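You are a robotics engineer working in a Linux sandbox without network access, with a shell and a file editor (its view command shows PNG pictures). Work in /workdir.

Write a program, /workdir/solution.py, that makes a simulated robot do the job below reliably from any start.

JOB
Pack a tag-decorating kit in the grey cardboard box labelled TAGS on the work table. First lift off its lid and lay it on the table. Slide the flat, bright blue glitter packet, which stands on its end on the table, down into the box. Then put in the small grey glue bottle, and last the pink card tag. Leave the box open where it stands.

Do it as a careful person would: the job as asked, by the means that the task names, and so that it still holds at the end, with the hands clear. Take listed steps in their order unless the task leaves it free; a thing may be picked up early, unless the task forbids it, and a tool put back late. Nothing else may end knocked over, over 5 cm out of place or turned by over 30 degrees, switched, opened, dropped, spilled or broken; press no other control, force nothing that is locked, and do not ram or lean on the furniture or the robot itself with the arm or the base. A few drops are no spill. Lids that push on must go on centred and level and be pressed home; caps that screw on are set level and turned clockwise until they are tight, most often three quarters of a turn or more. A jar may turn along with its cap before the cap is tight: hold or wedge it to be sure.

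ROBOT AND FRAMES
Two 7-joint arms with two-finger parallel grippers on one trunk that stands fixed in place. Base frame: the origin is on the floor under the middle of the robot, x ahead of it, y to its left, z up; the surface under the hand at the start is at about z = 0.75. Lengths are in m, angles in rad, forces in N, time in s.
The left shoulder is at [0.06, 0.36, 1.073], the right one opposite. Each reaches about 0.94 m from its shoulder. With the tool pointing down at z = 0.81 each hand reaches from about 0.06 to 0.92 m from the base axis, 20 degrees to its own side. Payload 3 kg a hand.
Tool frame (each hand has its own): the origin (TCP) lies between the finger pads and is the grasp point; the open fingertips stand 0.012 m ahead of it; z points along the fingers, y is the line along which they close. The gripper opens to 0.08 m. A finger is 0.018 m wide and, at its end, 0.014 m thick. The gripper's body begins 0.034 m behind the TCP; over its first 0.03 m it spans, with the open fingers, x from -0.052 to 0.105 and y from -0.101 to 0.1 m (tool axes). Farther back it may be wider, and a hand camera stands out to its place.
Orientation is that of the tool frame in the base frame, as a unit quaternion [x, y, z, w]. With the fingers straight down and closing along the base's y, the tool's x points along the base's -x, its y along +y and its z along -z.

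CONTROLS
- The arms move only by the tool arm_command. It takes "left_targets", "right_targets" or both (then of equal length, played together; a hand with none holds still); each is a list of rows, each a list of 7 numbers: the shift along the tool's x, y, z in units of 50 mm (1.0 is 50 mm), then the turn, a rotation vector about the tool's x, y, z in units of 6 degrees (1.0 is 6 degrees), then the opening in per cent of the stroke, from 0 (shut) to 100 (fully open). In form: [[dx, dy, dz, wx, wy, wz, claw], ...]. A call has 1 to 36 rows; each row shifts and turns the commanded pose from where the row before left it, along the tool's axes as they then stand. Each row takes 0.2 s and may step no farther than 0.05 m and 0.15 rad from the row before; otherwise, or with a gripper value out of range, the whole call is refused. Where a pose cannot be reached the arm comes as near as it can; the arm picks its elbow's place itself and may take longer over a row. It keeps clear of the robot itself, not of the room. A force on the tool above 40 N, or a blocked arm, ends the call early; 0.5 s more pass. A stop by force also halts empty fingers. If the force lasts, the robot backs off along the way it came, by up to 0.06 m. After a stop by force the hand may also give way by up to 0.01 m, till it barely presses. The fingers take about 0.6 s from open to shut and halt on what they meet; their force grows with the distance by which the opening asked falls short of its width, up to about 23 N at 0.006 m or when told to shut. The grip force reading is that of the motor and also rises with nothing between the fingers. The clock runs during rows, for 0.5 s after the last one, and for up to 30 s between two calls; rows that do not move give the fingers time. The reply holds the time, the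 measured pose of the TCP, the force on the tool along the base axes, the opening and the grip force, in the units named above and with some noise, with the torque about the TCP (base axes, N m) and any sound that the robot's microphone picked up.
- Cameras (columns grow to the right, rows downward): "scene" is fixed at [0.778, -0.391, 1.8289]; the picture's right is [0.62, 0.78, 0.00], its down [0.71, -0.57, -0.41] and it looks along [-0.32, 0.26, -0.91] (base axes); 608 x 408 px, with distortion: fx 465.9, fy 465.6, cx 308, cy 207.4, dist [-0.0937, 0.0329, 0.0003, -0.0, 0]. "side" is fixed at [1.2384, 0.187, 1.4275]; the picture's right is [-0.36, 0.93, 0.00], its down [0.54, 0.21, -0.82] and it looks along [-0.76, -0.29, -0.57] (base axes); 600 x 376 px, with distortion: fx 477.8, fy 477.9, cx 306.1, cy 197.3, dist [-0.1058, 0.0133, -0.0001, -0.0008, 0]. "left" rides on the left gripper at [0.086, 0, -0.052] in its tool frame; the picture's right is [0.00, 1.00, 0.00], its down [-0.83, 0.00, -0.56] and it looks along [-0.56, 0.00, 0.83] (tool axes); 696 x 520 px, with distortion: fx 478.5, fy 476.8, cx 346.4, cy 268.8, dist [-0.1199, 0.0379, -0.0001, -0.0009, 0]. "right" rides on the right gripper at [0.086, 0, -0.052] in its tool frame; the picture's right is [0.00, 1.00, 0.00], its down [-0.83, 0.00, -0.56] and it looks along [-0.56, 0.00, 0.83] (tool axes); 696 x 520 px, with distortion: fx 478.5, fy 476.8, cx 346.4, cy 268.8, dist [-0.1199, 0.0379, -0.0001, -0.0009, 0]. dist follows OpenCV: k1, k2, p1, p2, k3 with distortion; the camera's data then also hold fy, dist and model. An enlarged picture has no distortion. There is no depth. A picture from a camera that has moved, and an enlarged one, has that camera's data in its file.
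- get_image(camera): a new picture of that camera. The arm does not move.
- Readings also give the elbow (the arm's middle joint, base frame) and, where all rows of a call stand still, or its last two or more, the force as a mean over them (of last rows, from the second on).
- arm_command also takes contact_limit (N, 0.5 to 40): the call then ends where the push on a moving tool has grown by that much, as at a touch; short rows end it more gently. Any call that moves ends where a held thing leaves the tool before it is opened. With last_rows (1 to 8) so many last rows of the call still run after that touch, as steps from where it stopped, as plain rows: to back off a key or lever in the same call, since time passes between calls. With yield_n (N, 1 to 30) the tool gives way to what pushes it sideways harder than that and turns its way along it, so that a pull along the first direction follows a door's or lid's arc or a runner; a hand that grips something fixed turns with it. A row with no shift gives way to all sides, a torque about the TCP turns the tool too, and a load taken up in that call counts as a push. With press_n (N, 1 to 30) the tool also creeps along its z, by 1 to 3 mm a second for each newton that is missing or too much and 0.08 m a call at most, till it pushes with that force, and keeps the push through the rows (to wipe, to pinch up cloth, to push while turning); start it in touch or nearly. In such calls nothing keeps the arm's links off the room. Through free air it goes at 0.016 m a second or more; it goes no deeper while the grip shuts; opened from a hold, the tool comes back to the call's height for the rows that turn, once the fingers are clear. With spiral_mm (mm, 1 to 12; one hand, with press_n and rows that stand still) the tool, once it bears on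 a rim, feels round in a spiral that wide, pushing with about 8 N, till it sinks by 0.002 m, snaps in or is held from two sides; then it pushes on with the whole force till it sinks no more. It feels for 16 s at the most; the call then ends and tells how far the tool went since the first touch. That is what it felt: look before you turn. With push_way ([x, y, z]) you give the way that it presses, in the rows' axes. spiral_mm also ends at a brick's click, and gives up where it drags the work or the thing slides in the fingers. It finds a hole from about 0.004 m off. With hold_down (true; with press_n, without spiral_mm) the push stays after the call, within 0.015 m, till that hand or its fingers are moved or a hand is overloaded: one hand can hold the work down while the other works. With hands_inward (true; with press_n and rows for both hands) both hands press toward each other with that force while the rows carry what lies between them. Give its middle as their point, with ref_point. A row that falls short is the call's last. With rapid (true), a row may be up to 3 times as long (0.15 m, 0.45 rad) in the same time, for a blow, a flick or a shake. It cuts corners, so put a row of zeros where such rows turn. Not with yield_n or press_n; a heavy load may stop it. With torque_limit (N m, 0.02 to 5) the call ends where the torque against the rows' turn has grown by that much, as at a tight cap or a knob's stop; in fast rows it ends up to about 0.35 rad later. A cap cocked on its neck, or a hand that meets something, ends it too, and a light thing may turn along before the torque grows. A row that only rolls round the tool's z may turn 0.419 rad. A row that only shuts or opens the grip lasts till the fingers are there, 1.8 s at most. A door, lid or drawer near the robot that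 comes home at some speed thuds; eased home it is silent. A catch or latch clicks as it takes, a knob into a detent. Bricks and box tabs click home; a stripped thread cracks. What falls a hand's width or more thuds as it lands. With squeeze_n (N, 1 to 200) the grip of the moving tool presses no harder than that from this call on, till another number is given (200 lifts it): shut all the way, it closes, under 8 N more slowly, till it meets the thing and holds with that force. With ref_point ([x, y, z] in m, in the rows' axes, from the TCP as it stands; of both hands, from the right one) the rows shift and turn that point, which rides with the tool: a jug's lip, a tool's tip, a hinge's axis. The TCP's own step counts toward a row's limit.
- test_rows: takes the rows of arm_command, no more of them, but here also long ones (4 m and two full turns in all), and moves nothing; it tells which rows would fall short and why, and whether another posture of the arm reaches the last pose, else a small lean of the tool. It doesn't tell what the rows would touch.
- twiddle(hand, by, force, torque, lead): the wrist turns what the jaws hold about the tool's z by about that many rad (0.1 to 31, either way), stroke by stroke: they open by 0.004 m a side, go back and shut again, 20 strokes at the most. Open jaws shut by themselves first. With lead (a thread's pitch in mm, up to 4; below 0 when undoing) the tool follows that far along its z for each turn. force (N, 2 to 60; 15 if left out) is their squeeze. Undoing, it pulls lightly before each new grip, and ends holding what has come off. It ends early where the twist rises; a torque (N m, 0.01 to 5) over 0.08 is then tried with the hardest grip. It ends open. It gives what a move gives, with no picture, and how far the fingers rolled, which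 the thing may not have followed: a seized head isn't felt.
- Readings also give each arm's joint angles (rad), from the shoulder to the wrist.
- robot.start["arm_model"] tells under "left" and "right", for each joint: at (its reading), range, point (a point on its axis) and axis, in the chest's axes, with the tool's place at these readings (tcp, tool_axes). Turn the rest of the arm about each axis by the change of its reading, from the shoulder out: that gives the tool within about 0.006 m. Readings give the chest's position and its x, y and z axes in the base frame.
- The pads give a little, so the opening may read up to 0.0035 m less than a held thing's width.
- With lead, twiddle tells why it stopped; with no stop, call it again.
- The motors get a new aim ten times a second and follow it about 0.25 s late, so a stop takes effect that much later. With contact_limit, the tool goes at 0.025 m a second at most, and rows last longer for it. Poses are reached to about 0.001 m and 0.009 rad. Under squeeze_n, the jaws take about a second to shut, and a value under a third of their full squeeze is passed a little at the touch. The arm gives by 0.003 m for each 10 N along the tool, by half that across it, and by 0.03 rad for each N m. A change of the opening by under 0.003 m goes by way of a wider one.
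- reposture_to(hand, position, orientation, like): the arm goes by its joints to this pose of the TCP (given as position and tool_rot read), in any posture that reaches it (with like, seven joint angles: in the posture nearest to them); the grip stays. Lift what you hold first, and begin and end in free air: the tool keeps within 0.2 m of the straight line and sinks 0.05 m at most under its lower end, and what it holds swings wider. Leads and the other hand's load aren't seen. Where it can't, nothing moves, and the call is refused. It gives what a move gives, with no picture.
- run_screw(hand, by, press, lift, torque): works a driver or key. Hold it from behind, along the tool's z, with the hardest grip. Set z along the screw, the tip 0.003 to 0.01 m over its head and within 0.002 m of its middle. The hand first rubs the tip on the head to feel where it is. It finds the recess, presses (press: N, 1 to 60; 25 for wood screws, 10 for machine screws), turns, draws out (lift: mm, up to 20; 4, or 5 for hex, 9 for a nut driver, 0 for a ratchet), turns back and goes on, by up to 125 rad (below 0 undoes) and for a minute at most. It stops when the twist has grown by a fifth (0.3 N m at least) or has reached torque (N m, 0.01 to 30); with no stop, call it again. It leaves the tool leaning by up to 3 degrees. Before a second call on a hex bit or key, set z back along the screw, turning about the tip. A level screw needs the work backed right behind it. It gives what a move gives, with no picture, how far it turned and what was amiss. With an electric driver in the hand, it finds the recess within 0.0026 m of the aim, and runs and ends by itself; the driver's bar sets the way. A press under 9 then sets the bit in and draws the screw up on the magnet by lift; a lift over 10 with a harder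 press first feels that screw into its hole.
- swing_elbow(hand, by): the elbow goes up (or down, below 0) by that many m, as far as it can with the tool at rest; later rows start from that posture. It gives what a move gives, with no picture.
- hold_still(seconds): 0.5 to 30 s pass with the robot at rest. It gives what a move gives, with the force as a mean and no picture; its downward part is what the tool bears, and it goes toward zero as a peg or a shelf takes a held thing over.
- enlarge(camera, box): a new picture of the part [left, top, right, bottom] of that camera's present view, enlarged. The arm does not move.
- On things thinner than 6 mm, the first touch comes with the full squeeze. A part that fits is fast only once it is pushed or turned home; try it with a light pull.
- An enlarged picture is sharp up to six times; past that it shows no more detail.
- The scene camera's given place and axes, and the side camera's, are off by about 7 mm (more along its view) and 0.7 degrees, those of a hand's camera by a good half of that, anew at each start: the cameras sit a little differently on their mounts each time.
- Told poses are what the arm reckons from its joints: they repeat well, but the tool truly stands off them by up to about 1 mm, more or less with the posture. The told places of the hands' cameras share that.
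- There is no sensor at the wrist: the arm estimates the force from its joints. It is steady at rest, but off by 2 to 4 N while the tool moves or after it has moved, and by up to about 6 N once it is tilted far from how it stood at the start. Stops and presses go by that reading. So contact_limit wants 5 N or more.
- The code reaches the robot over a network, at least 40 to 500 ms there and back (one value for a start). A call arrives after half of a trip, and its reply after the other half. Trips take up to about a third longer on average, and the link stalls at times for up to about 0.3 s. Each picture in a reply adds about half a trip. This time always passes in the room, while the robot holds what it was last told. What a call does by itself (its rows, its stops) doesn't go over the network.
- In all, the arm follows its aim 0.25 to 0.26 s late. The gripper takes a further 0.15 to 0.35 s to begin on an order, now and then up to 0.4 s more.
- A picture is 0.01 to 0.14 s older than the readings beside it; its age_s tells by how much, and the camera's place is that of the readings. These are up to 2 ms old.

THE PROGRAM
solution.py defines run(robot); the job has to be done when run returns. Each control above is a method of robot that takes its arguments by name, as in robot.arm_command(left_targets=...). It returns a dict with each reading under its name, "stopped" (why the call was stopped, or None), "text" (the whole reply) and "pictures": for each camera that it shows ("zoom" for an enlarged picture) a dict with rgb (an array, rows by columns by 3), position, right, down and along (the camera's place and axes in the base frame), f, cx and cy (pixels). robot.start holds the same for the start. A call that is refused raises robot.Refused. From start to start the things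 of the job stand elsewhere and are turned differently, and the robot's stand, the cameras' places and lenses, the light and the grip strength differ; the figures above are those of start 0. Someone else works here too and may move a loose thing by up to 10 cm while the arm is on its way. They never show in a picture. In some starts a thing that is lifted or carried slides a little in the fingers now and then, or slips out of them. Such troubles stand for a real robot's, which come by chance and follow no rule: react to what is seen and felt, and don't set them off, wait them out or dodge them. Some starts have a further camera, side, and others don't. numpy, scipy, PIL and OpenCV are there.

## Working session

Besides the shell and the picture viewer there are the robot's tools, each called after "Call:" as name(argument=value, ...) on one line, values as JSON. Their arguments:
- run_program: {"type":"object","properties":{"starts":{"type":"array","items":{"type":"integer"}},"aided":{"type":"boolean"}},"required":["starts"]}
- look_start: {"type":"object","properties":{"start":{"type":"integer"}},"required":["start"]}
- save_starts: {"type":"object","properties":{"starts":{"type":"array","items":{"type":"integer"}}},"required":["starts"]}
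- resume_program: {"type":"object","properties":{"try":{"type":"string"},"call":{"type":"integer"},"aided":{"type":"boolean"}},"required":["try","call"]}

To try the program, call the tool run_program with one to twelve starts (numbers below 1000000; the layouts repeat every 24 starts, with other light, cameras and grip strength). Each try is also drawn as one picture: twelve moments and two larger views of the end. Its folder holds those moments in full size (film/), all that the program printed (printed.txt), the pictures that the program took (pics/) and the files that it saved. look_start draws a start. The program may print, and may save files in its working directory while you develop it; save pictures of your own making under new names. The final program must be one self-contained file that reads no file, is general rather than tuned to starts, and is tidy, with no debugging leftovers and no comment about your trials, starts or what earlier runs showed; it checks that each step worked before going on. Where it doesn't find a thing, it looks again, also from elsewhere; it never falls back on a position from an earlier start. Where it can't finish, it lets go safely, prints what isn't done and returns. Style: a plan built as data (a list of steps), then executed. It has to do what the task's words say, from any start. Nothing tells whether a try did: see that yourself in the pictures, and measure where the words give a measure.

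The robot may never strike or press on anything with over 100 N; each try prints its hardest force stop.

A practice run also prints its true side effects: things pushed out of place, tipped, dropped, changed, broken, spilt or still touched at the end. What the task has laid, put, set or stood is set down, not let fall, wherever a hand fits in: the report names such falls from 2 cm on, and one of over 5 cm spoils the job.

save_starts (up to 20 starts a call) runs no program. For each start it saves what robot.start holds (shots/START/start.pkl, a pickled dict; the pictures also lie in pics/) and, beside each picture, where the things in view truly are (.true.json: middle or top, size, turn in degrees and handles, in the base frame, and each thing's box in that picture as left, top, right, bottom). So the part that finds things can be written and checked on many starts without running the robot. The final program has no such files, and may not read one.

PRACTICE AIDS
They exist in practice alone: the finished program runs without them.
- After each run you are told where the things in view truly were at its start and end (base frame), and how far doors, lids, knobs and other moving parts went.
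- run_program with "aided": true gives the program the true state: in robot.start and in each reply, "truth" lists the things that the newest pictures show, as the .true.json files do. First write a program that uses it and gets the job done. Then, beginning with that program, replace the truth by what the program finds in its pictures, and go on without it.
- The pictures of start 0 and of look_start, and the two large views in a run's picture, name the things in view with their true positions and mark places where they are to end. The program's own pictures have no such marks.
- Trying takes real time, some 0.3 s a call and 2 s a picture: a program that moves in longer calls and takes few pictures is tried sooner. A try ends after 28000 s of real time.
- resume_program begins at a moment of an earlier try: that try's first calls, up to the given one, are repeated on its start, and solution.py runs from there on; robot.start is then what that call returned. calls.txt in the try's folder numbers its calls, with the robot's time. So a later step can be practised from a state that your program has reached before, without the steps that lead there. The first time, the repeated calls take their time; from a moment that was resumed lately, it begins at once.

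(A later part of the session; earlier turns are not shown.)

```bash
cd /workdir; sed -n 1,470p src/d_steps.py
```

```text
class Job:
    """Everything that the steps share."""

    def __init__(self, robot):
        self.arms = Arms(robot)
        self.scene = Scene(robot, self.arms)
        self.packed = {}  # each thing's place in the box's frame, once it is on its way there
        self.released = set()  # the things that were let go in the box


def attempt(job, action):
    """Run an action; gives its result, or None if it met trouble of any kind."""
    try:
        return action(job)
    except Exception as trouble:
        print(f"{type(trouble).__name__}: {trouble}")
        return None


def cheapest(options, complaint, accept=lambda choice: True, tries=12):
    """The accepted choice of least cost among (cost, choice) pairs."""
    for cost, choice in sorted(options, key=lambda option: option[0])[:tries]:
        if np.isfinite(cost) and accept(choice):
            return choice
    raise Trouble(complaint)


# ---------------------------------------------------------------- looking over the table

def survey(job):
    scene, views = job.scene, []
    for stations in SWEEPS:
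        views += scene.sweep(stations)
        for camera in scene.cameras.values():
            learn_cast(camera, [view for view in views if view.camera is camera])
        marks = [(shape, guess) for shape in (SHUT_BOX, TAG) for guess in scene.guesses(views, shape)]
        scene.poses = dict(reversed(marks))
        for hand, camera in scene.cameras.items():
            for shape, guess in sorted(marks, key=lambda mark: (mark[1] is not scene.poses[mark[0]],
                                                                abs(mark[1][1, 3] - SHOULDER[hand][1]))):
                if camera.mount.any() or scene.calibrate(hand, shape, guess):
                    break
        if all(camera.mount.any() for camera in scene.cameras.values()):
            break
    else:
        raise Trouble("neither the box nor the tag is seen well")
    for shape in THINGS:
        scene.locate(shape, views)
    scene.table = Table(scene.views, [apply(pose, cuboid(shape.half + 0.008)) for shape, pose in scene.obstacles()])
    scene.views.clear()


def surveyed(job):
    return job.scene.table is not None and all(shape in job.scene.poses for shape in THINGS)


# ---------------------------------------------------------------- the lid
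# It is wider than a gripper opens, so it is clamped between the fingertips of both hands. A hold is
# [x, y, z of the lid's middle, bearing of the left hand, half span, left tilt, right tilt].

LID_OPENING = 0.044
LID_CONTACT = vec(-0.009, 0, FINGERTIP)
LID_PRELOAD = 0.003
LID_BEARINGS = (30 * DEG, 150 * DEG)
LID_TILTS = vec(18, 25, 32, 40, 48, 56) * DEG
LID_CARRY = TABLE + 0.22


def holding(hold, hand):
    outward = hold[3] + (np.pi if hand == "right" else 0)
    pose = tool((0, 0, 0), outward + np.pi, -hold[5 + HANDS.index(hand)])
    return shifted(pose, hold[:3] + hold[4] * heading(outward) - apply(pose, LID_CONTACT))


def changed(hold, wider=0.0, higher=0.0):
    return hold + vec(0, 0, higher, 0, wider, 0, 0)


def hold_paths(*holds):
    return {hand: [holding(hold, hand) for hold in holds] for hand in HANDS}


def lid_pose(hold):
    return frame(hold[:3], UP * (hold[3] + (0 if hold[4] > LID.half[:2].mean() else np.pi / 2)))


def lid_hold_at(box, quarter, tilts):
    """The hold across the lid's length or, a quarter turn on, across its width."""
    axis = (bearing(box[:3, 0]) + quarter * np.pi / 2) % np.pi
    return vec(*apply(box, LID_SEAT), axis, LID.half[quarter], *tilts)


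def lid_pickups(scene):
    """Ways to take hold of the lid, with their costs."""
    box, points = scene.poses[SHUT_BOX], hand_points(LID_OPENING)

    def cost(hand, quarter, tilt):
        hold = lid_hold_at(box, quarter, (tilt, tilt))
        poses = [holding(changed(hold, wider, higher), hand) for wider, higher in ((0, 0), (0.02, 0), (0, 0.08))]
        gap = min(scene.gap(apply(pose, points), SHUT_BOX) for pose in poses)
        return max(strain(hand, pose) for pose in poses) + tightness(gap, 0.006, 0.02) + tilt

    for quarter, tilts in itertools.product((0, 1), itertools.product(LID_TILTS, repeat=2)):
        hold = lid_hold_at(box, quarter, tilts)
        if LID_BEARINGS[0] <= hold[3] <= LID_BEARINGS[1]:
            yield sum(cost(hand, quarter, tilt) for hand, tilt in zip(HANDS, tilts)) + 0.5 * quarter, hold


def lid_place_cost(scene, hold, pickup):
    """How poor a place for the lid is: it wants bare wood, room for both hands and a free way for the tag."""
    table, pose = scene.table, lid_pose(hold)
    rim = apply(pose, LID_RIM)
    cost = (tightness(table.inside(rim).min(), 0.012, 0.04) + tightness(table.room(rim).min(), 0.006, 0.02)
            + tightness(scene.gap(rim), 0.015, 0.06) + 0.5 * abs(hold[3] - pickup[3]))
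    if not np.isfinite(cost) or scene.gap(hold[None, :3]) < LID.half[1]:
        return np.inf
    for hand in HANDS:
        grip = holding(changed(hold, 0.008), hand)
        points = apply(grip, LID_HAND)
        cost += strain(hand, grip) + tightness(scene.gap(points, TAG), 0.016, 0.04) + 2 * table.crowding(points)
    tag = place(scene.poses[TAG])
    ways = (np.linspace(tag, table.spot(STAGING, across), 20) for across in (0.05, 0.1, 0.15, 0.2, 0.25))
    return cost + 3 * min(ramp(min(LID.distance(pose, way).min(), scene.gap(way[-1:], TAG, BOTTLE, PACKET)), 0.08, 0.02)
                          for way in ways)


LID_RIM = shell((*LID.half[:2], 0), (0, 0, -0.008), pitch=0.012)
LID_HAND = hand_points(LID_OPENING)


def lid_places(scene, pickup):
    for inside, across, axis in itertools.product(np.arange(0.06, 0.4, 0.02), np.arange(-0.36, 0.37, 0.02),
                                                  np.linspace(*LID_BEARINGS, 9)):
        middle = scene.table.spot(inside, across) + UP * LID.half[2]
        hold = vec(*middle, axis, pickup[4], LID_TILTS[0], LID_TILTS[0])
        yield lid_place_cost(scene, hold, pickup), hold


def carry(start, end):
    """Holds in short steps from one to the other, at the height of carrying."""
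    start, end = (changed(hold, higher=LID_CARRY - hold[2]) for hold in (start, end))
    count = max(np.linalg.norm((end - start)[:3]) / 0.015, abs(end - start)[3:].max() / 0.04)
    return np.linspace(start, end, int(count) + 2)


def lid_place(job, pickup, lead_in):
    """The best place for the lid that both arms can carry it to."""
    def reachable(hold):
        way = carry(pickup, hold)
        return (all(np.isfinite(strain(hand, holding(step, hand))) for step in way for hand in HANDS)
                and job.arms.can_follow(hold_paths(*lead_in, *way[np.linspace(0, len(way) - 1, 5).astype(int)], hold)))
    return cheapest(lid_places(job.scene, pickup), "there is no room for the lid", reachable, tries=40)


def straddle_lid(job):
    """Bring the hands to either side of the lid; gives the hold and the place for the lid."""
    arms, scene = job.arms, job.scene
    for _ in range(3):
        arms.park(*HANDS)
        arms.claw.update(dict.fromkeys(HANDS, LID_OPENING))
        hold = cheapest(lid_pickups(scene), "the lid is out of reach",
                        lambda hold: arms.can_follow(hold_paths(changed(hold, 0.06, 0.14), hold)), tries=30)
        above = changed(hold, 0.06, 0.14)
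        goal = lid_place(job, hold, [above, hold])
        arms.move({hand: [overhead(hand, holding(above, hand))] for hand in HANDS})
        for higher, guard in ((0.05, {}), (0, dict(contact_limit=12))):
            arms.move(hold_paths(changed(hold, 0.02, higher)), **guard)
            if not scene.follow([scene.snap(hand) for hand in HANDS], SHUT_BOX):
                raise Trouble("the box is no longer where it was")
            before, hold = hold, lid_hold_at(scene.poses[SHUT_BOX], int(hold[4] < LID.half[0]), hold[5:])
            if np.linalg.norm((hold - before)[:3]) > 0.01 or abs(hold[3] - before[3]) > 5 * DEG:
                break
        else:
            return hold, goal
    raise Trouble("the box keeps moving")


def clamp_lid(arms, hold):
    """Close both hands on the lid until they are felt to press; gives the preload."""
    def squeeze():
        return (arms.force("left") - arms.force("right")) @ heading(hold[3]) / 2
    arms.move(hold_paths(changed(hold, 0.008)), step=0.01)
    arms.move(hold_paths(changed(hold, 0.004)), step=0.002)
    loose = squeeze()
    for preload in LID_PRELOAD + vec(0, 0.001, 0.002):
        arms.move(hold_paths(changed(hold, -preload)), step=0.002, braced=True)
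        if squeeze() - loose > 6:
            return preload
    raise Trouble("the lid is not felt between the hands")


def place_is_free(job, hold, goal):
    """From over the lid's place, look whether anything has been put there meanwhile."""
    scene = job.scene
    lid = apply(lid_pose(hold), cuboid(LID.half + 0.003))
    views = [scene.snap(hand).without([lid]) for hand in HANDS]
    for shape in (BOX, PACKET, BOTTLE, TAG):
        if apart(scene.poses[shape], lid_pose(goal)) < 0.35:
            scene.follow(views, shape)
    return np.isfinite(lid_place_cost(scene, goal, hold))


def lay_lid(job):
    """Lift the lid off and lay it on the table, or back on the box if no place stays free."""
    arms, scene = job.arms, job.scene
    if BOX in scene.poses:
        raise Trouble("the lid is off the box but is not seen on the table")
    scene.recall(SHUT_BOX)
    pickup, goal = straddle_lid(job)
    preload = clamp_lid(arms, pickup)

    def bring(*holds, step=0.02):
        arms.move(hold_paths(*(changed(hold, -preload) for hold in holds)), step=step, braced=True)
        return holds[-1]
    hold = bring(changed(pickup, higher=0.03), step=0.005)
    scene.poses[BOX] = scene.poses.pop(SHUT_BOX)
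    for changes_left in (2, 1, 0):
        hold = bring(*carry(hold, goal))
        if place_is_free(job, hold, goal):
            scene.poses[LID] = lid_pose(goal)
            break
        goal = attempt(job, lambda job: lid_place(job, hold, [])) if changes_left else None
        if goal is None:
            goal = pickup
            bring(*carry(hold, goal))
            break
    bring(changed(goal, higher=0.025))
    bring(goal, step=0.004)
    arms.move(hold_paths(changed(goal, 0.012, 0.002)), step=0.004)
    clear = TRAVEL + 0.01 - goal[2]
    arms.move(hold_paths(changed(goal, 0.012, 0.05), changed(goal, 0.02, clear - 0.08), changed(goal, 0.06, clear)),
              step=0.03)


def lid_lies(job):
    scene = job.scene
    if LID in scene.poses and scene.inspect(LID, scene.poses[LID]):
        return True
    scene.poses.pop(LID, None)
    if BOX in scene.poses:
        box = scene.poses.pop(BOX)
        view = scene.look(scene.nearer_hand(place(box)), place(box))
        shut = fit([view], SHUT_BOX, box).merit > fit([view], BOX, box).merit
        scene.poses[SHUT_BOX if shut else BOX] = box
    if SHUT_BOX in scene.poses:
        scene.locate(SHUT_BOX)
        return False
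    scene.locate(LID)
    return True


# ---------------------------------------------------------------- putting things into the box
# The packet stands across the box toward one end; the bottle and the tag share the other end.

BOX_FLOOR, BOX_RIM, BOX_WALL = TABLE + 0.004, TABLE + 2 * BOX.half[2], 0.003
RETREAT = 0.07
SLOTS = {PACKET: (-0.021, 0, 90), BOTTLE: (0.033, 0.018, 90), TAG: (0.036, -0.005, 0)}  # along, across, degrees


@dataclass(eq=False)
class Load:
    """A thing in a hand: its pose in the tool frame and its width between the fingers."""
    shape: Shape
    pose: np.ndarray
    width: float


def slots(job, shape):
    """Where the thing may stand in the box's frame, given what is in there already."""
    along, across, turn = SLOTS[shape]
    others = {other: slot for other, slot in job.packed.items() if other is not shape}
    ends = [-np.sign(others[PACKET][0, 3])] if PACKET in others else (-1, 1)
    sides = [np.sign(others[BOTTLE][1, 3])] if BOTTLE in others else (-1, 1)
    height = BOX_FLOOR + shape.half[2] - TABLE - BOX.half[2]
    return [frame((along * end, across * side, height), UP * (turn + half) * DEG) @ frame(turn=(0, flip, 0))
            for end, side, half, flip in itertools.product(ends, sides, (0, 180), (0, np.pi))]


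def stowings(job, hand, load):
    """Tool poses that stand the held thing in the box, with their costs."""
    box = job.scene.poses[BOX]
    for slot in slots(job, load.shape):
        pose = box @ slot @ inverse(load.pose)
        if abs(load.pose[1, 1]) > 0.9 and pose[2, 2] < -np.cos((25 if load.shape is TAG else 10) * DEG):
            cost = max(strain(hand, pose), strain(hand, shifted(pose, UP * 0.15)))
            change = stance(hand, pose) - stance(hand, job.arms.aim[hand])
            yield cost + 0.1 * abs(change[3]) + 2 * min(np.hypot(*change[:2]), 0.05), (slot, pose)


def stowing_cost(job, hand, load):
    return min((cost for cost, _ in stowings(job, hand, load)), default=np.inf)


SAGGED = vec(1e-4, 1e-4, 0.004, 0.001, 0.001, 0.003)
SWIVELLED = vec(0.006, 0.001, 0.004, 0.01, 0.15, 0.02)


def see_load(job, hand, view):
    """Measure how the thing sits in the fingers; tells whether it was seen. It may have sagged or swivelled."""
    load, grip = job.arms.load[hand], job.arms.pose(hand)
    best = fit([view], load.shape, grip @ load.pose, SAGGED)
    for turn, slip in itertools.product(vec(0, -8, 8, -20, 20, -35, 35) * DEG, (0, 0.008)):
        if best.match > 0.85:
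            break
        sighting = fit([view], load.shape, grip @ frame((0, 0, slip), (0, turn, 0)) @ load.pose, SWIVELLED, grip)
        best = sighting if sighting.match > best.match + 0.15 and sighting.good else best
    if best.good:
        load.pose = inverse(grip) @ best.pose
    return best.good


def line_up(job, hand, aside):
    """Hold the thing just over its place in the box, going by a look at both; gives the final tool pose."""
    arms, scene = job.arms, job.scene
    load = arms.load[hand]
    for looks in range(6):
        slot, pose = cheapest(stowings(job, hand, load), f"the {load.shape.name} cannot be put in as it is held")
        job.packed[load.shape] = slot
        above = shifted(pose, UP * (BOX_RIM - BOX_FLOOR + 0.015) + aside * scene.poses[BOX][:3, 1])
        if looks and apart(arms.pose(hand), above) < 0.003 and angle_between(arms.pose(hand), above) < 2 * DEG:
            arms.trim(hand, above)
            return pose
        arms.travel(hand, above)
        view = scene.snap(hand)
        if load.shape is not TAG:
            see_load(job, hand, view)
        held = apply(arms.pose(hand) @ load.pose, cuboid(load.shape.half + 0.002))
        if not scene.follow([view.without([held])], BOX):
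            scene.locate(BOX)
    raise Trouble(f"the {load.shape.name} does not line up with the box")


def stow(job, hand):
    """Lower the held thing into the box until it stands or the hand meets the rim, and let go."""
    arms = job.arms
    load, stops = arms.load[hand], []
    for aside in (0, 0.002, -0.002, 0.004, -0.004):
        if load.shape is TAG:
            show_tag(job, hand)
        pose = line_up(job, hand, aside)
        over_rim = apply(pose, PALM[abs(PALM[:, 1]) < BOX.half[0] + 0.02])[:, 2].min() - BOX_RIM
        way = arms.pose(hand)[2, 3] - pose[2, 3] + min(over_rim, 0)
        left = arms.feel(hand, -UP * (way + 0.003))
        if not arms.load[hand]:
            raise Trouble(f"the {load.shape.name} slipped out of the fingers")
        on_another = left < 0.045 and any(abs(left - stop) < 0.004 for stop in stops)
        if left < 0.012 or on_another:
            break
        stops.append(left)
        arms.shift(hand, UP * (way + 0.003 - left), step=0.01)
    else:
        raise Trouble(f"the {load.shape.name} catches on the way in")
    arms.ease(hand)
    job.released.add(load.shape)
    let_go(job, hand, load.width + 0.005)


def let_go(job, hand, opening):
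    arms = job.arms
    arms.load[hand] = None
    arms.grip(hand, min(opening, STROKE))
    arms.shift(hand, -RETREAT * arms.aim[hand][:3, 2], step=0.01)


def in_box(job, shape):
    """Look down into the box for the thing. One that was not let go there is first looked for on the table."""
    scene = job.scene
    if shape not in job.released and scene.finds(shape):
        return False
    for turn, aside in ((0, 0), (80, 0.025), (-80, -0.025)):
        box = scene.recall(BOX)
        slot = job.packed.get(shape, np.eye(4))
        spot = apply(box, (slot[0, 3], aside, BOX.half[2]))
        view = scene.look(scene.nearer_hand(spot), spot, turn * DEG, 0.22, 34 * DEG)
        if not scene.follow([view], BOX):
            scene.locate(BOX)
            continue
        mouth = view.cover(apply(scene.poses[BOX], cuboid(vec(*BOX.half[:2] - 2 * BOX_WALL, 0), (0, 0, BOX.half[2]))))
        if shown_inside(view, shape, mouth):
            return True
    job.released.discard(shape)
    return False


def shown_inside(view, shape, mouth):
    colour = view.colour("pale" if shape is BOTTLE else shape.colour)
    patch = cv2.morphologyEx(np.uint8((colour > 0.5) & mouth), cv2.MORPH_OPEN, np.ones((3, 3)))
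    return patch.sum() > {PACKET: 3000, BOTTLE: 250, TAG: 300}[shape]


# ---------------------------------------------------------------- the packet and the bottle
# Each hold is a cost, the grasp's height on the thing's axis, its depth under the side that the hand leans to
# (None: on the axis), and the hand's pitch to the axis. Slanted holds stand a fallen thing up; the
# last ones only lay it where that can be done.

HOLDS = {
    PACKET: [(0, 0.0495, None, 0), (0.3, 0.0545, None, 0), (0.6, 0.0545, 0.02, 0), (0.6, 0.0545, 0.051, 0)]
            + [(1 + (abs(pitch) > 50), 0.038, 0.016, pitch) for pitch in (-65, -45, -25, 25, 45, 65)]
            + [(4, height, 0.012, pitch) for height in (0, 0.035) for pitch in (-90, 90)],
    BOTTLE: [(0, 0.0445, None, 0), (1, 0.038, None, 25), (1, 0.038, None, -25), (1, 0.038, None, 45),
             (1, 0.037, 0.01, -45), (1.3, 0.037, 0.01, -55), (2, 0.002, 0.009, 68)]
            + [(4, height, 0.01, pitch) for height in (-0.033, -0.008, 0.035) for pitch in (-110, -90, -70, 90)],
}
TIPS = {  # how each thing may be set down, in degrees about its x and y axes
    PACKET: [(0, 0), (180, 0), (90, 0), (-90, 0), (0, 90), (0, -90)],
    BOTTLE: [(0, 0), (0, 90), (0, -90)],
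    TAG: [(50, 0), (-50, 0), (130, 0), (-130, 0)],
}
HOVER = 0.042


@dataclass(eq=False)
class Grasp:
    hand: str
    pose: np.ndarray
    opening: float
    load: Load

    @property
    def hover(self):
        return self.pose @ frame((0, 0, -HOVER))


def grips(shape, pose):
    """Tool poses that grasp the thing with the jaws closing level, as (cost, pose, load)."""
    spins = turns(24, 2 * np.pi) if shape is BOTTLE else turns(4, 2 * np.pi) + turns(4, 2 * np.pi, (np.pi, 0, 0))
    for spin, (cost, height, depth, pitch) in itertools.product(spins, HOLDS[shape]):
        side = shape.half[0] if shape is BOTTLE else abs(spin[:3, 0]) @ shape.half
        offset = 0 if depth is None else np.copysign(1, pitch) * (side - depth)
        grip = pose @ spin @ tool((offset, 0, height), 0, pitch * DEG)
        if abs(grip[2, 1]) < 0.1 and grip[2, 2] < -0.4 and abs(offset) < side:
            if shape is BOTTLE:
                yield cost, grip, Load(shape, inverse(grip) @ pose @ spin, 0.016 if height > 0.025 else 0.028)
            else:
                yield cost, grip, Load(shape, inverse(grip) @ pose, 2 * abs(spin[:3, 1]) @ shape.half)


def grasps(job, shape):
    """Grasps with their costs; one that cannot put the thing straight into the box costs more."""
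    scene = job.scene
    pose = scene.poses[shape]
    level = shape.corners(pose)[:, 2].min()
    underfoot = (TAG, LID) if level > TABLE + LID.half[2] else (TAG,)
    for cost, grip, load in grips(shape, pose):
        cost += tightness(shape.distance(pose, apply(grip, HAND_BODY)).min(), 0.003, 0.006)
        for hand in HANDS:
            effort = cost + max(strain(hand, grip), strain(hand, grip @ frame((0, 0, -HOVER))))
            if not np.isfinite(effort):
                continue
            effort += min(stowing_cost(job, hand, load), 4) + 0.1 * angle_between(grip, job.arms.aim[hand])
            for penalty, slack in ((0, 0.03), (0.3, 0.014)):
                grasp = Grasp(hand, grip, min(load.width + slack, STROKE), load)
                points = np.vstack([apply(at, hand_points(grasp.opening)) for at in (grip, grasp.hover)])
                room = (tightness(scene.gap(points, shape, *underfoot), 0.003, 0.015)
                        + tightness(points[:, 2].min() - level, 0.0005, 0.003) + 0.3 * scene.table.crowding(points))
                yield effort + penalty + room, grasp


def shoves(job, shape):
    """Pushes with shut fingers that bring the thing into the open, as (cost, (hand, first pose, shift))."""
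    scene, table = job.scene, job.scene.table
    pose, points = scene.poses[shape], hand_points(0.0)
    body = apply(pose, shell(shape.half))
    ways = bearing(scene.poses[BOX][:3, 0]) + np.arange(0, 360, 15) * DEG
    for way, length in itertools.product(ways, (0.06, 0.1, 0.14)):
        shift = length * heading(way)
        track = np.vstack([body + share * shift for share in np.linspace(0.1, 1, 6)])
        cost = (tightness(table.inside(body + shift).min(), 0.03, 0.1) + 4 * length
```

```bash
cd /workdir; sed -n 471,923p src/d_steps.py
```

```text
                + 6 * ramp(scene.gap(body + shift, shape, TAG, LID), 0.12, 0) + table.crowding(body + shift))
        if scene.gap(track, shape, TAG) < min(scene.gap(body, shape, TAG) - 0.002, 0.005) or not np.isfinite(cost):
            continue
        behind = ((place(pose) - body) @ heading(way)).max() + 0.02
        tip = vec(*place(pose)[:2], body[:, 2].max() - 0.006) - behind * heading(way)
        for quarter, pitch in itertools.product(range(4), vec(0, 25, 45, 60, -22, -45) * DEG):
            yaw = way + quarter * np.pi / 2
            start = tool(tip + 0.01 * (quarter % 2) * np.sin(pitch) * heading(yaw), yaw, pitch)
            path = [shifted(start, by) for by in (0.08 * UP, *np.linspace(0 * shift, shift, 5), shift + 0.08 * UP)]
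            if apply(start, points)[:, 2].min() < TABLE + 0.004 or min(strain(hand, start) for hand in HANDS) > 3:
                continue
            swept = np.vstack([apply(at, points) for at in path])
            room = (tightness(scene.gap(swept, shape, TAG), 0.004, 0.02) + table.crowding(swept) + abs(pitch)
                    + tightness(shape.distance(pose, apply(start, HAND_BODY)).min(), 0.008, 0.012))
            for hand in HANDS if np.isfinite(room) else ():
                yield cost + room + max(strain(hand, at) for at in path), (hand, start, shift)


def shove(job, shape):
    """Push a fallen thing away from what hems it in."""
    arms, scene = job.arms, job.scene

    def reachable(push):
        hand, start, shift = push
        return arms.can_follow({hand: arms.route(hand, start) + [shifted(start, shift)]})
    arms.park(*HANDS)
    hand, start, shift = cheapest(shoves(job, shape), f"the {shape.name} cannot be pushed free", reachable, tries=30)
    arms.claw[hand] = 0.0
    arms.travel(hand, start)
    arms.feel(hand, shift, limit=10)
    scene.poses[shape] = shifted(scene.poses[shape], place(arms.pose(hand)) - place(start))
    arms.move({hand: [shifted(arms.aim[hand], 0.08 * UP - 0.05 * shift)]}, step=0.01)
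    arms.claw[hand] = STROKE
    scene.locate(shape)


def fetch(job, shape):
    """Pick the thing up; gives the hand that has it."""
    arms, scene = job.arms, job.scene

    def leads_on(grasp):
        onward = min(stowing_cost(job, grasp.hand, grasp.load),
                     min((cost for cost, _ in rests(job, grasp.hand, grasp.load)), default=np.inf))
        arms.park(OTHER[grasp.hand])
        path = arms.route(grasp.hand, grasp.hover) + [grasp.pose, overhead(grasp.hand, grasp.pose)]
        return np.isfinite(onward) and arms.can_follow({grasp.hand: path})

    def choose(job):
        return cheapest(grasps(job, shape), f"the {shape.name} cannot be grasped where it is", leads_on, tries=24)

    for _ in range(5):
        grasp = attempt(job, choose)
        if grasp is None:
            shove(job, shape)
            continue
        hand, before = grasp.hand, scene.poses[shape]
        arms.claw[hand] = grasp.opening
        arms.travel(hand, grasp.hover)
        if not scene.follow([scene.snap(hand)], shape):
            scene.locate(shape)
        elif apart(before, scene.poses[shape]) < 0.005 and angle_between(before, scene.poses[shape]) < 5 * DEG:
            break
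    else:
        raise Trouble(f"the {shape.name} keeps moving")
    grasp.pose = scene.poses[shape] @ inverse(before) @ grasp.pose
    arms.trim(hand, grasp.hover)
    if arms.feel(hand, HOVER * grasp.pose[:3, 2], limit=8) > 0.005:
        raise Trouble(f"the fingers met something on their way to the {shape.name}")
    arms.grip(hand, 0)
    if abs(arms.opening(hand) + 0.0015 - grasp.load.width) > 0.005:
        let_go(job, hand, grasp.opening)
        raise Trouble(f"the fingers did not close on the {shape.name}")
    arms.load[hand] = grasp.load
    del scene.poses[shape]
    lift(job, hand)
    return hand


def lift(job, hand):
    """Raise the held thing, drawing it in from the table's edge as far as its neighbours allow."""
    arms, scene, load = job.arms, job.scene, job.arms.load[hand]
    start = shifted(arms.aim[hand], UP * 0.03)
    inward = max(0.14 - scene.table.inside(place(start)), 0) * heading(scene.table.inward)
    body = np.vstack([hand_points(load.width), apply(load.pose, shell(load.shape.half))])
    for share in (1, 0.5, 0):
        top = overhead(hand, shifted(start, share * inward))
        if all(scene.gap(apply(between(start, top, part), body)) > 0.02 for part in np.linspace(0.2, 1, 6)):
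            break
    arms.move({hand: [start]}, step=0.01)
    arms.move({hand: [top]}, step=0.03)


def rests(job, hand, load):
    """Poses in which the held thing can be set on the table, with their costs."""
    scene, table = job.scene, job.scene.table
    here, box = place(job.arms.aim[hand]), place(scene.poses.get(BOX, job.arms.aim[hand]))

    def spot_cost(spot):
        handy = min(sum(tightness(spare_reach(h, tool(at + 0.12 * UP, 0)), 0.02, 0.08) for at in (spot, box))
                    for h in HANDS)
        gap = min([shape.distance(pose, spot) for shape, pose in scene.obstacles(load.shape)])
        return (tightness(table.room(spot[None])[0], 0.05, 0.08) + tightness(gap, 0.06, 0.14) + min(handy, 3)
                + tightness(table.inside(spot), 0.06, 0.12) + tightness(spare_reach(hand, tool(spot, 0)), 0, 0.15)
                + np.linalg.norm(spot - here))

    spots = [table.spot(inside, across)
             for inside in np.arange(0.08, 0.3, 0.04) for across in np.arange(-0.56, 0.45, 0.04)]
    points = hand_points(min(load.width + 0.02, STROKE))
    for cost, spot in sorted(((spot_cost(spot), spot) for spot in spots), key=lambda pair: pair[0])[:20]:
        for turn in (turn for tip in TIPS[load.shape] for turn in turns(12, 2 * np.pi, vec(*tip, 0) * DEG)):
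            rest = load.shape.resting(spot, turn)
            pose = rest @ inverse(load.pose)
            level = load.shape is TAG or abs(pose[2, 1]) < 0.1
            if level and pose[2, 2] < -0.3 and np.isfinite(cost + strain(hand, pose)):
                body = apply(pose, points)
                room = (tightness(scene.gap(body, load.shape), 0.01, 0.06) + table.crowding(body)
                        + tightness(body[:, 2].min() - TABLE, 0.001, 0.01))
                lying = (abs(rest[2, 2]) < 0.1) * (8 + 2 * rest[0, 2])  # its top end had best point to the robot
                yield cost + strain(hand, pose) - pose[0, 2] + room + lying, rest


def set_down(job, hand):
    """Stand the held thing on a free spot of the table."""
    arms, scene = job.arms, job.scene
    load = arms.load[hand]

    def over(rest, height):
        return shifted(rest @ inverse(load.pose), UP * height)

    def there_and_back(rest):
        away = over(rest, 0) @ frame((0, 0, -RETREAT))
        return arms.can_follow({hand: arms.route(hand, over(rest, 0)) + [away, overhead(hand, away), parked(hand)]})
    arms.park(OTHER[hand])
    rest = cheapest(rests(job, hand, load), f"there is no place to set the {load.shape.name} down",
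                    there_and_back, tries=40)
    arms.travel(hand, over(rest, 0.04))
    if load.shape is not TAG:
        see_load(job, hand, scene.snap(hand))
        arms.move({hand: [over(rest, 0.015)]}, step=0.01, turn=0.06)
    arms.feel(hand, -UP * (arms.pose(hand)[2, 3] - over(rest, -0.004)[2, 3]), limit=5)
    let_go(job, hand, load.width + 0.02)
    scene.poses[load.shape] = rest


def pack(job, shape):
    job.scene.recall(BOX)
    for _ in range(4):
        job.scene.locate(shape)
        hand = fetch(job, shape)
        if np.isfinite(stowing_cost(job, hand, job.arms.load[hand])):
            return stow(job, hand)
        set_down(job, hand)
    raise Trouble(f"no grasp brings the {shape.name} to the box")


# ---------------------------------------------------------------- the tag
# It lies too flat to be gripped and would buckle between the jaws, so the fingertips slide it until one end
# juts over the table's edge, where it is pinched by its faces.

STAGING, BRINK = 0.066, 0.021  # the tag's middle from the edge: before the last stroke, and after it
PINCH_ROLL = 56 * DEG
PINCH_RISE = 0.0065  # so that the lower pad bears the tag before the upper one can tip it over the edge
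TAG_RIM = shell((TAG.half[0], 0, TAG.half[2]), pitch=0.02)
DRAG_CELL = 4


@dataclass(eq=False)
class Berth:
    """A place along the table's edge where a hand can pinch the tag, and how the tag has to be turned there."""
    hand: str
    across: float
    skew: float


BERTHS = [Berth(hand, -SIDE[hand] * across, -SIDE[hand] * 25 * DEG * (across > 0.17))
          for hand in HANDS for across in np.arange(-0.1, 0.31, 0.05)]


@dataclass(eq=False)
class Stroke:
    hand: str
    press: np.ndarray
    opening: float
    middle: np.ndarray
    shift: np.ndarray
    turn: float

    def motion(self, share):
        return shifted(about(self.middle, UP * self.turn * share), self.shift * share)


def tag_axis(scene):
    """The bearing of the tag's length, away from the robot."""
    return scene.table.inward + wrap(bearing(scene.poses[TAG][:3, 2]) - scene.table.inward, np.pi)


def drag_tolls(scene, points):
    """What it costs, by the metre, to slide the tag through these places."""
    room = np.min([scene.table.room(points), scene.table.inside(points) + 0.025]
                  + [shape.distance(pose, points) - 0.015 * (shape is BOX) for shape, pose in scene.obstacles(TAG)], 0)
    return 1 + 6 * ramp(room, 0.085, 0.035) + 60 * ramp(room, 0.035, 0.025)


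def drag_costs(scene, goal):
    """A function that gives the cost of the best way from a place to the goal."""
    grid = Table.GRID[::DRAG_CELL, ::DRAG_CELL]
    toll = drag_tolls(scene, grid) * DRAG_CELL * Table.CELL
    distance = np.linalg.norm(grid - goal, axis=-1)
    cost = np.where(distance < 0.015, distance, 1e3)
    for _ in range(120):
        for way in itertools.product((-1, 0, 1), repeat=2):
            cost = np.minimum(cost, np.roll(cost, way, (0, 1)) + toll * np.hypot(*way))
    return lambda point: scene.table.lookup(cost, point[None], DRAG_CELL)[0]


def pinch_path(hand, middle, axis):
    """From over the table down to the end of a tag that lies along this bearing, one finger passing behind it."""
    yaw = axis - SIDE[hand] * np.pi / 2
    end = vec(*middle[:2], TABLE) - TAG.half[2] * heading(axis)
    grip = tool(end, yaw, 0, -SIDE[hand] * PINCH_ROLL) @ frame((0, SIDE[hand] * PINCH_RISE, 0.003))
    entry = tool((*(end + 0.1 * heading(axis))[:2], TRAVEL), yaw)
    return [entry, shifted(grip, UP * 0.17), shifted(grip, UP * 0.06), grip]


def pinched_tag(reverse=False):
    return Load(TAG, frame((0, 0, TAG.half[2]), (0, np.pi * reverse, 0)), 0.001)


def can_pinch(job, hand, middle, axis):
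    job.arms.park(OTHER[hand])
    path = pinch_path(hand, middle, axis)
    return job.arms.can_follow({hand: job.arms.route(hand, path[0]) + path[1:]})


def choose_berth(job):
    scene, table = job.scene, job.scene.table
    to_tag = drag_costs(scene, vec(*place(scene.poses[TAG])[:2], TABLE))

    def reachable(berth):
        return can_pinch(job, berth.hand, table.spot(BRINK, berth.across), table.inward + berth.skew)
    options = []
    for berth in BERTHS:
        way = np.linspace(table.spot(STAGING, berth.across), table.spot(BRINK, berth.across), 5)
        points = apply(pinch_path(berth.hand, way[-1], table.inward + berth.skew)[-1], hand_points(STROKE))
        room = tightness(scene.gap(way, TAG), 0.04, 0.11) + tightness(scene.gap(points, TAG), 0.01, 0.04)
        effort = 0.3 * stowing_cost(job, berth.hand, pinched_tag()) + abs(berth.across + 0.1 * SIDE[berth.hand])
        options.append((to_tag(way[0]) + room + effort, berth))
    return cheapest(options, "there is no free stretch of the table's edge", reachable, tries=len(BERTHS))


def tag_moves(scene, berth):
    """Shifts and turns of the tag, each with how much nearer to the berth it leads, the best first."""
    table = scene.table
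    skew = wrap(tag_axis(scene) - table.inward - berth.skew, np.pi)
    middle, staging = vec(*place(scene.poses[TAG])[:2], TABLE), table.spot(STAGING, berth.across)
    to_goal = drag_costs(scene, staging)
    shifts = [length * heading(way) for length in (0.04, 0.08, 0.12) for way in np.arange(0, 360, 15) * DEG]
    shifts += [np.zeros(3)] + [staging - middle] * int(np.linalg.norm(staging - middle) < 0.14)
    now, moves = to_goal(middle) + 0.3 * abs(skew), []
    for shift, turn in itertools.product(shifts, (-skew, -skew / 2, 0) if abs(skew) > 8 * DEG else (0,)):
        passage = drag_tolls(scene, np.linspace(middle, middle + shift, 8)).mean() * np.linalg.norm(shift)
        if turn or np.linalg.norm(shift) > 0.01:
            moves.append((now - to_goal(middle + shift) - 0.5 * passage - 0.3 * abs(skew + turn), shift, turn))
    aside = abs((middle - staging) @ heading(table.inward + np.pi / 2))
    if abs(skew) < 10 * DEG and aside < 0.025 and table.inside(middle) < 0.13:
        moves.append((now + 1, table.spot(BRINK, berth.across) - middle, 0))
    return sorted(moves, key=lambda move: -move[0])


def strokes(job, shift, turn):
    """Ways to make this move with the fingertips, with their costs. Only spread fingers can turn the tag."""
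    scene, table = job.scene, job.scene.table
    tag = scene.poses[TAG]
    middle, axis = vec(*place(tag)[:2], TABLE), bearing(tag[:3, 2])
    shares = np.linspace(0, 1, 6)
    presses = [(0, 0.068, 0, axis + side * np.pi / 2) for side in (-1, 1)]
    if not turn:
        presses += [(0.1 + 5 * abs(offset) + 0.1 * abs(np.sin(yaw)), 0.016, offset, axis + yaw)
                    for offset in (0, -0.012, 0.012, -0.022, 0.022) for yaw in np.arange(0, 360, 30) * DEG]
    for cost, opening, offset, yaw in presses:
        press = tool(middle + offset * heading(axis) + FINGERTIP * UP, yaw)
        motions = [Stroke(None, press, opening, middle, shift, turn).motion(share) for share in shares]
        rims = [apply(motion @ tag, TAG_RIM) for motion in motions]
        rooms = [min(scene.gap(rim, TAG), table.room(rim).min()) for rim in rims]
        if min(rooms) < min(rooms[0] - 0.001, 0.008):
            return
        poses = [motion @ press for motion in motions]
        tips = apply(poses[-1], np.vstack(fingers(opening))[[0, 2, 6, 8, 63, 65, 69, 71]])
        cost += tightness(table.inside(tips).min(), 0.003, 0.015)
        swept = np.vstack([apply(pose, hand_points(opening)) for pose in poses])
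        cost += tightness(scene.gap(swept, TAG), 0.005, 0.025) + table.crowding(swept)
        for hand in HANDS if np.isfinite(cost) else ():
            effort = max(strain(hand, pose) for pose in poses) + 0.2 * min(apart(job.arms.aim[hand], press), 0.5)
            if abs(stance(hand, poses[-1])[3] - stance(hand, press)[3] - turn) < 0.1:
                yield cost + 0.5 * effort, Stroke(hand, press, opening, middle, shift, turn)


def next_stroke(job, berth):
    """The stroke that gains most; the hand goes over clutter only if nothing else gains at all."""
    crowded = []
    for gain, shift, turn in tag_moves(job.scene, berth):
        if crowded and gain < 0.01:
            break
        cost, stroke = min(strokes(job, shift, turn), key=lambda option: option[0], default=(np.inf, None))
        if cost < CROWDED:
            return stroke
        if np.isfinite(cost):
            crowded.append((-gain, stroke))
    return cheapest(crowded, "the tag cannot be slid from where it is")


def drag(job, stroke):
    """Press the fingertips on the tag and make the stroke, unless the tag turns out to lie elsewhere."""
    arms, scene, hand = job.arms, job.scene, stroke.hand
    before = scene.poses[TAG]
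    arms.claw[hand] = stroke.opening
    arms.travel(hand, shifted(stroke.press, UP * 0.025))
    if not scene.follow([scene.snap(hand)], TAG):
        return scene.locate(TAG)
    if apart(before, scene.poses[TAG]) > 0.005 or angle_between(before, scene.poses[TAG]) > 5 * DEG:
        return
    press = scene.poses[TAG] @ inverse(before) @ stroke.press
    arms.trim(hand, shifted(press, UP * 0.02), within=0.001)
    if not 0.001 < arms.feel(hand, -UP * 0.026, limit=5) < 0.014:
        raise Trouble("the fingertips did not come down on the tag")
    press[2, 3] = arms.pose(hand)[2, 3]
    count = int(max(np.linalg.norm(stroke.shift) / 0.0045, abs(stroke.turn) / 0.038)) + 2
    path = [press] * 3 + [stroke.motion(share) @ press for share in np.linspace(0, 1, count)]
    arms.send({hand: path}, step=0.006, turn=0.05, press_n=10)
    moved = arms.pose(hand) @ inverse(press) @ scene.poses[TAG]
    turned = bearing(moved[:3, 2]) - bearing(before[:3, 2])
    scene.poses[TAG] = TAG.resting(place(moved), frame(turn=UP * turned) @ before)
    arms.move({hand: [shifted(arms.aim[hand], UP * height) for height in (0.004, 0.008, 0.1)]}, step=0.025)
    if not scene.follow([scene.snap(hand)], TAG):
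        scene.locate(TAG)


def slide_to_edge(job):
    """Slide the tag until it juts over the edge; gives the hand that is to pinch it."""
    scene, table = job.scene, job.scene.table
    berth = choose_berth(job)
    for _ in range(16):
        middle, axis = place(scene.poses[TAG]), tag_axis(scene)
        jutting = table.inside(middle) < BRINK + 0.005 and abs(axis - table.inward) < 35 * DEG
        if jutting and can_pinch(job, berth.hand, middle, axis):
            return berth.hand
        drag(job, next_stroke(job, berth))
    raise Trouble("the tag does not get to the table's edge")


def pinch(job, hand):
    """Take the jutting end of the tag between the pads and lift it off the table."""
    arms, scene = job.arms, job.scene
    before = scene.poses[TAG]
    axis = tag_axis(scene)
    entry, above, hover, grip = pinch_path(hand, place(before), axis)
    arms.claw[hand] = STROKE
    arms.travel(hand, entry)
    arms.move({hand: [above, hover]}, step=0.03)
    if not scene.follow([scene.snap(hand)], TAG) or apart(before, scene.poses[TAG]) > 0.008:
        arms.move({hand: [above, entry]})
        raise Trouble("the tag is no longer at the edge")
    arms.move({hand: [grip]}, contact_limit=12)
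    arms.trim(hand, grip, within=0.001)
    arms.grip(hand, 0.032)
    arms.grip(hand, 0, squeeze_n=4)
    for height in (0.01, 0.025, 0.05, 0.09):  # the jaws close further as the tag swings into line with them
        arms.send({hand: [shifted(grip, height * (UP + 0.05 * heading(axis)))]}, step=0.005)
    arms.grip(hand, 0, squeeze_n=200)
    arms.load[hand] = pinched_tag(reverse=before[:3, 2] @ heading(axis) < 0)
    del scene.poses[TAG]
    arms.move({hand: [shifted(grip, 0.15 * UP + 0.08 * heading(axis)), entry]}, step=0.03, turn=0.1)


def show_tag(job, hand):
    """Let the other hand's camera measure how the tag hangs; the hand's own camera sees only its edge."""
    arms, scene, other = job.arms, job.scene, OTHER[hand]
    x, y, _ = place(scene.poses[BOX])
    grip = tool((np.clip(x, scene.table.edge + 0.12, 0.6), np.clip(y, -0.25, 0.25), TRAVEL + 0.01), 0)
    arms.travel(hand, grip)
    for turn in (0, 25 * DEG):
        viewer = tool((0, 0, 0), -SIDE[other] * (np.pi / 2 - turn), -36 * DEG)
        viewer = shifted(viewer, apply(grip, (0, 0, 0.05)) - apply(viewer, CAMERA_AT + 0.34 * CAMERA_WAY))
        arms.travel(other, viewer, alone=False)
        view = scene.snap(other).without(apply(arms.pose(hand), body) for body in (PALM, *fingers(0, 0.003)))
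        if see_load(job, hand, view):
            return
    arms.load[hand] = None
    raise Trouble("the tag is not in the fingers")


def pack_tag(job):
    job.scene.recall(BOX)
    job.scene.locate(TAG)
    hand = slide_to_edge(job)
    pinch(job, hand)
    stow(job, hand)


# ---------------------------------------------------------------- the plan

@dataclass
class Step:
    title: str
    act: Callable
    check: Callable
    tries: int = 7


PLAN = [
    Step("find the things on the table", survey, surveyed, tries=3),
    Step("lay the lid on the table", lay_lid, lid_lies, tries=4),
    Step("slide the glitter packet into the box", lambda job: pack(job, PACKET), lambda job: in_box(job, PACKET)),
    Step("put the glue bottle into the box", lambda job: pack(job, BOTTLE), lambda job: in_box(job, BOTTLE)),
    Step("put the card tag into the box", pack_tag, lambda job: in_box(job, TAG)),
]


def free_hands(job):
    """Set down whatever is still held, and raise both hands clear of the things."""
    arms = job.arms
    for hand in HANDS:
        load = arms.load[hand]
        if load and (load.shape is TAG or arms.opening(hand) > 0.004):
            set_down(job, hand)
        arms.load[hand] = None
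    for hand in HANDS:
        if arms.aim[hand][2, 3] < GUARDED or hand in arms.stuck:
            arms.send({hand: [overhead(hand, arms.aim[hand])]}, step=0.02)
        if hand in arms.stuck:
            arms.unwind(hand)
        arms.claw[hand] = STROKE
    return True


def carry_out(job, step):
    for _ in range(step.tries):
        attempt(job, step.act)
        if not any(attempt(job, free_hands) for _ in range(3)):
            break
        if attempt(job, step.check):
            return True
    return False


def run(robot):
    job = Job(robot)
    for index, step in enumerate(PLAN):
        if not carry_out(job, step):
            print("Not done:", "; ".join(left.title for left in PLAN[index:]))
            break
        print("Done:", step.title)
    attempt(job, lambda job: job.arms.park(*HANDS))
```

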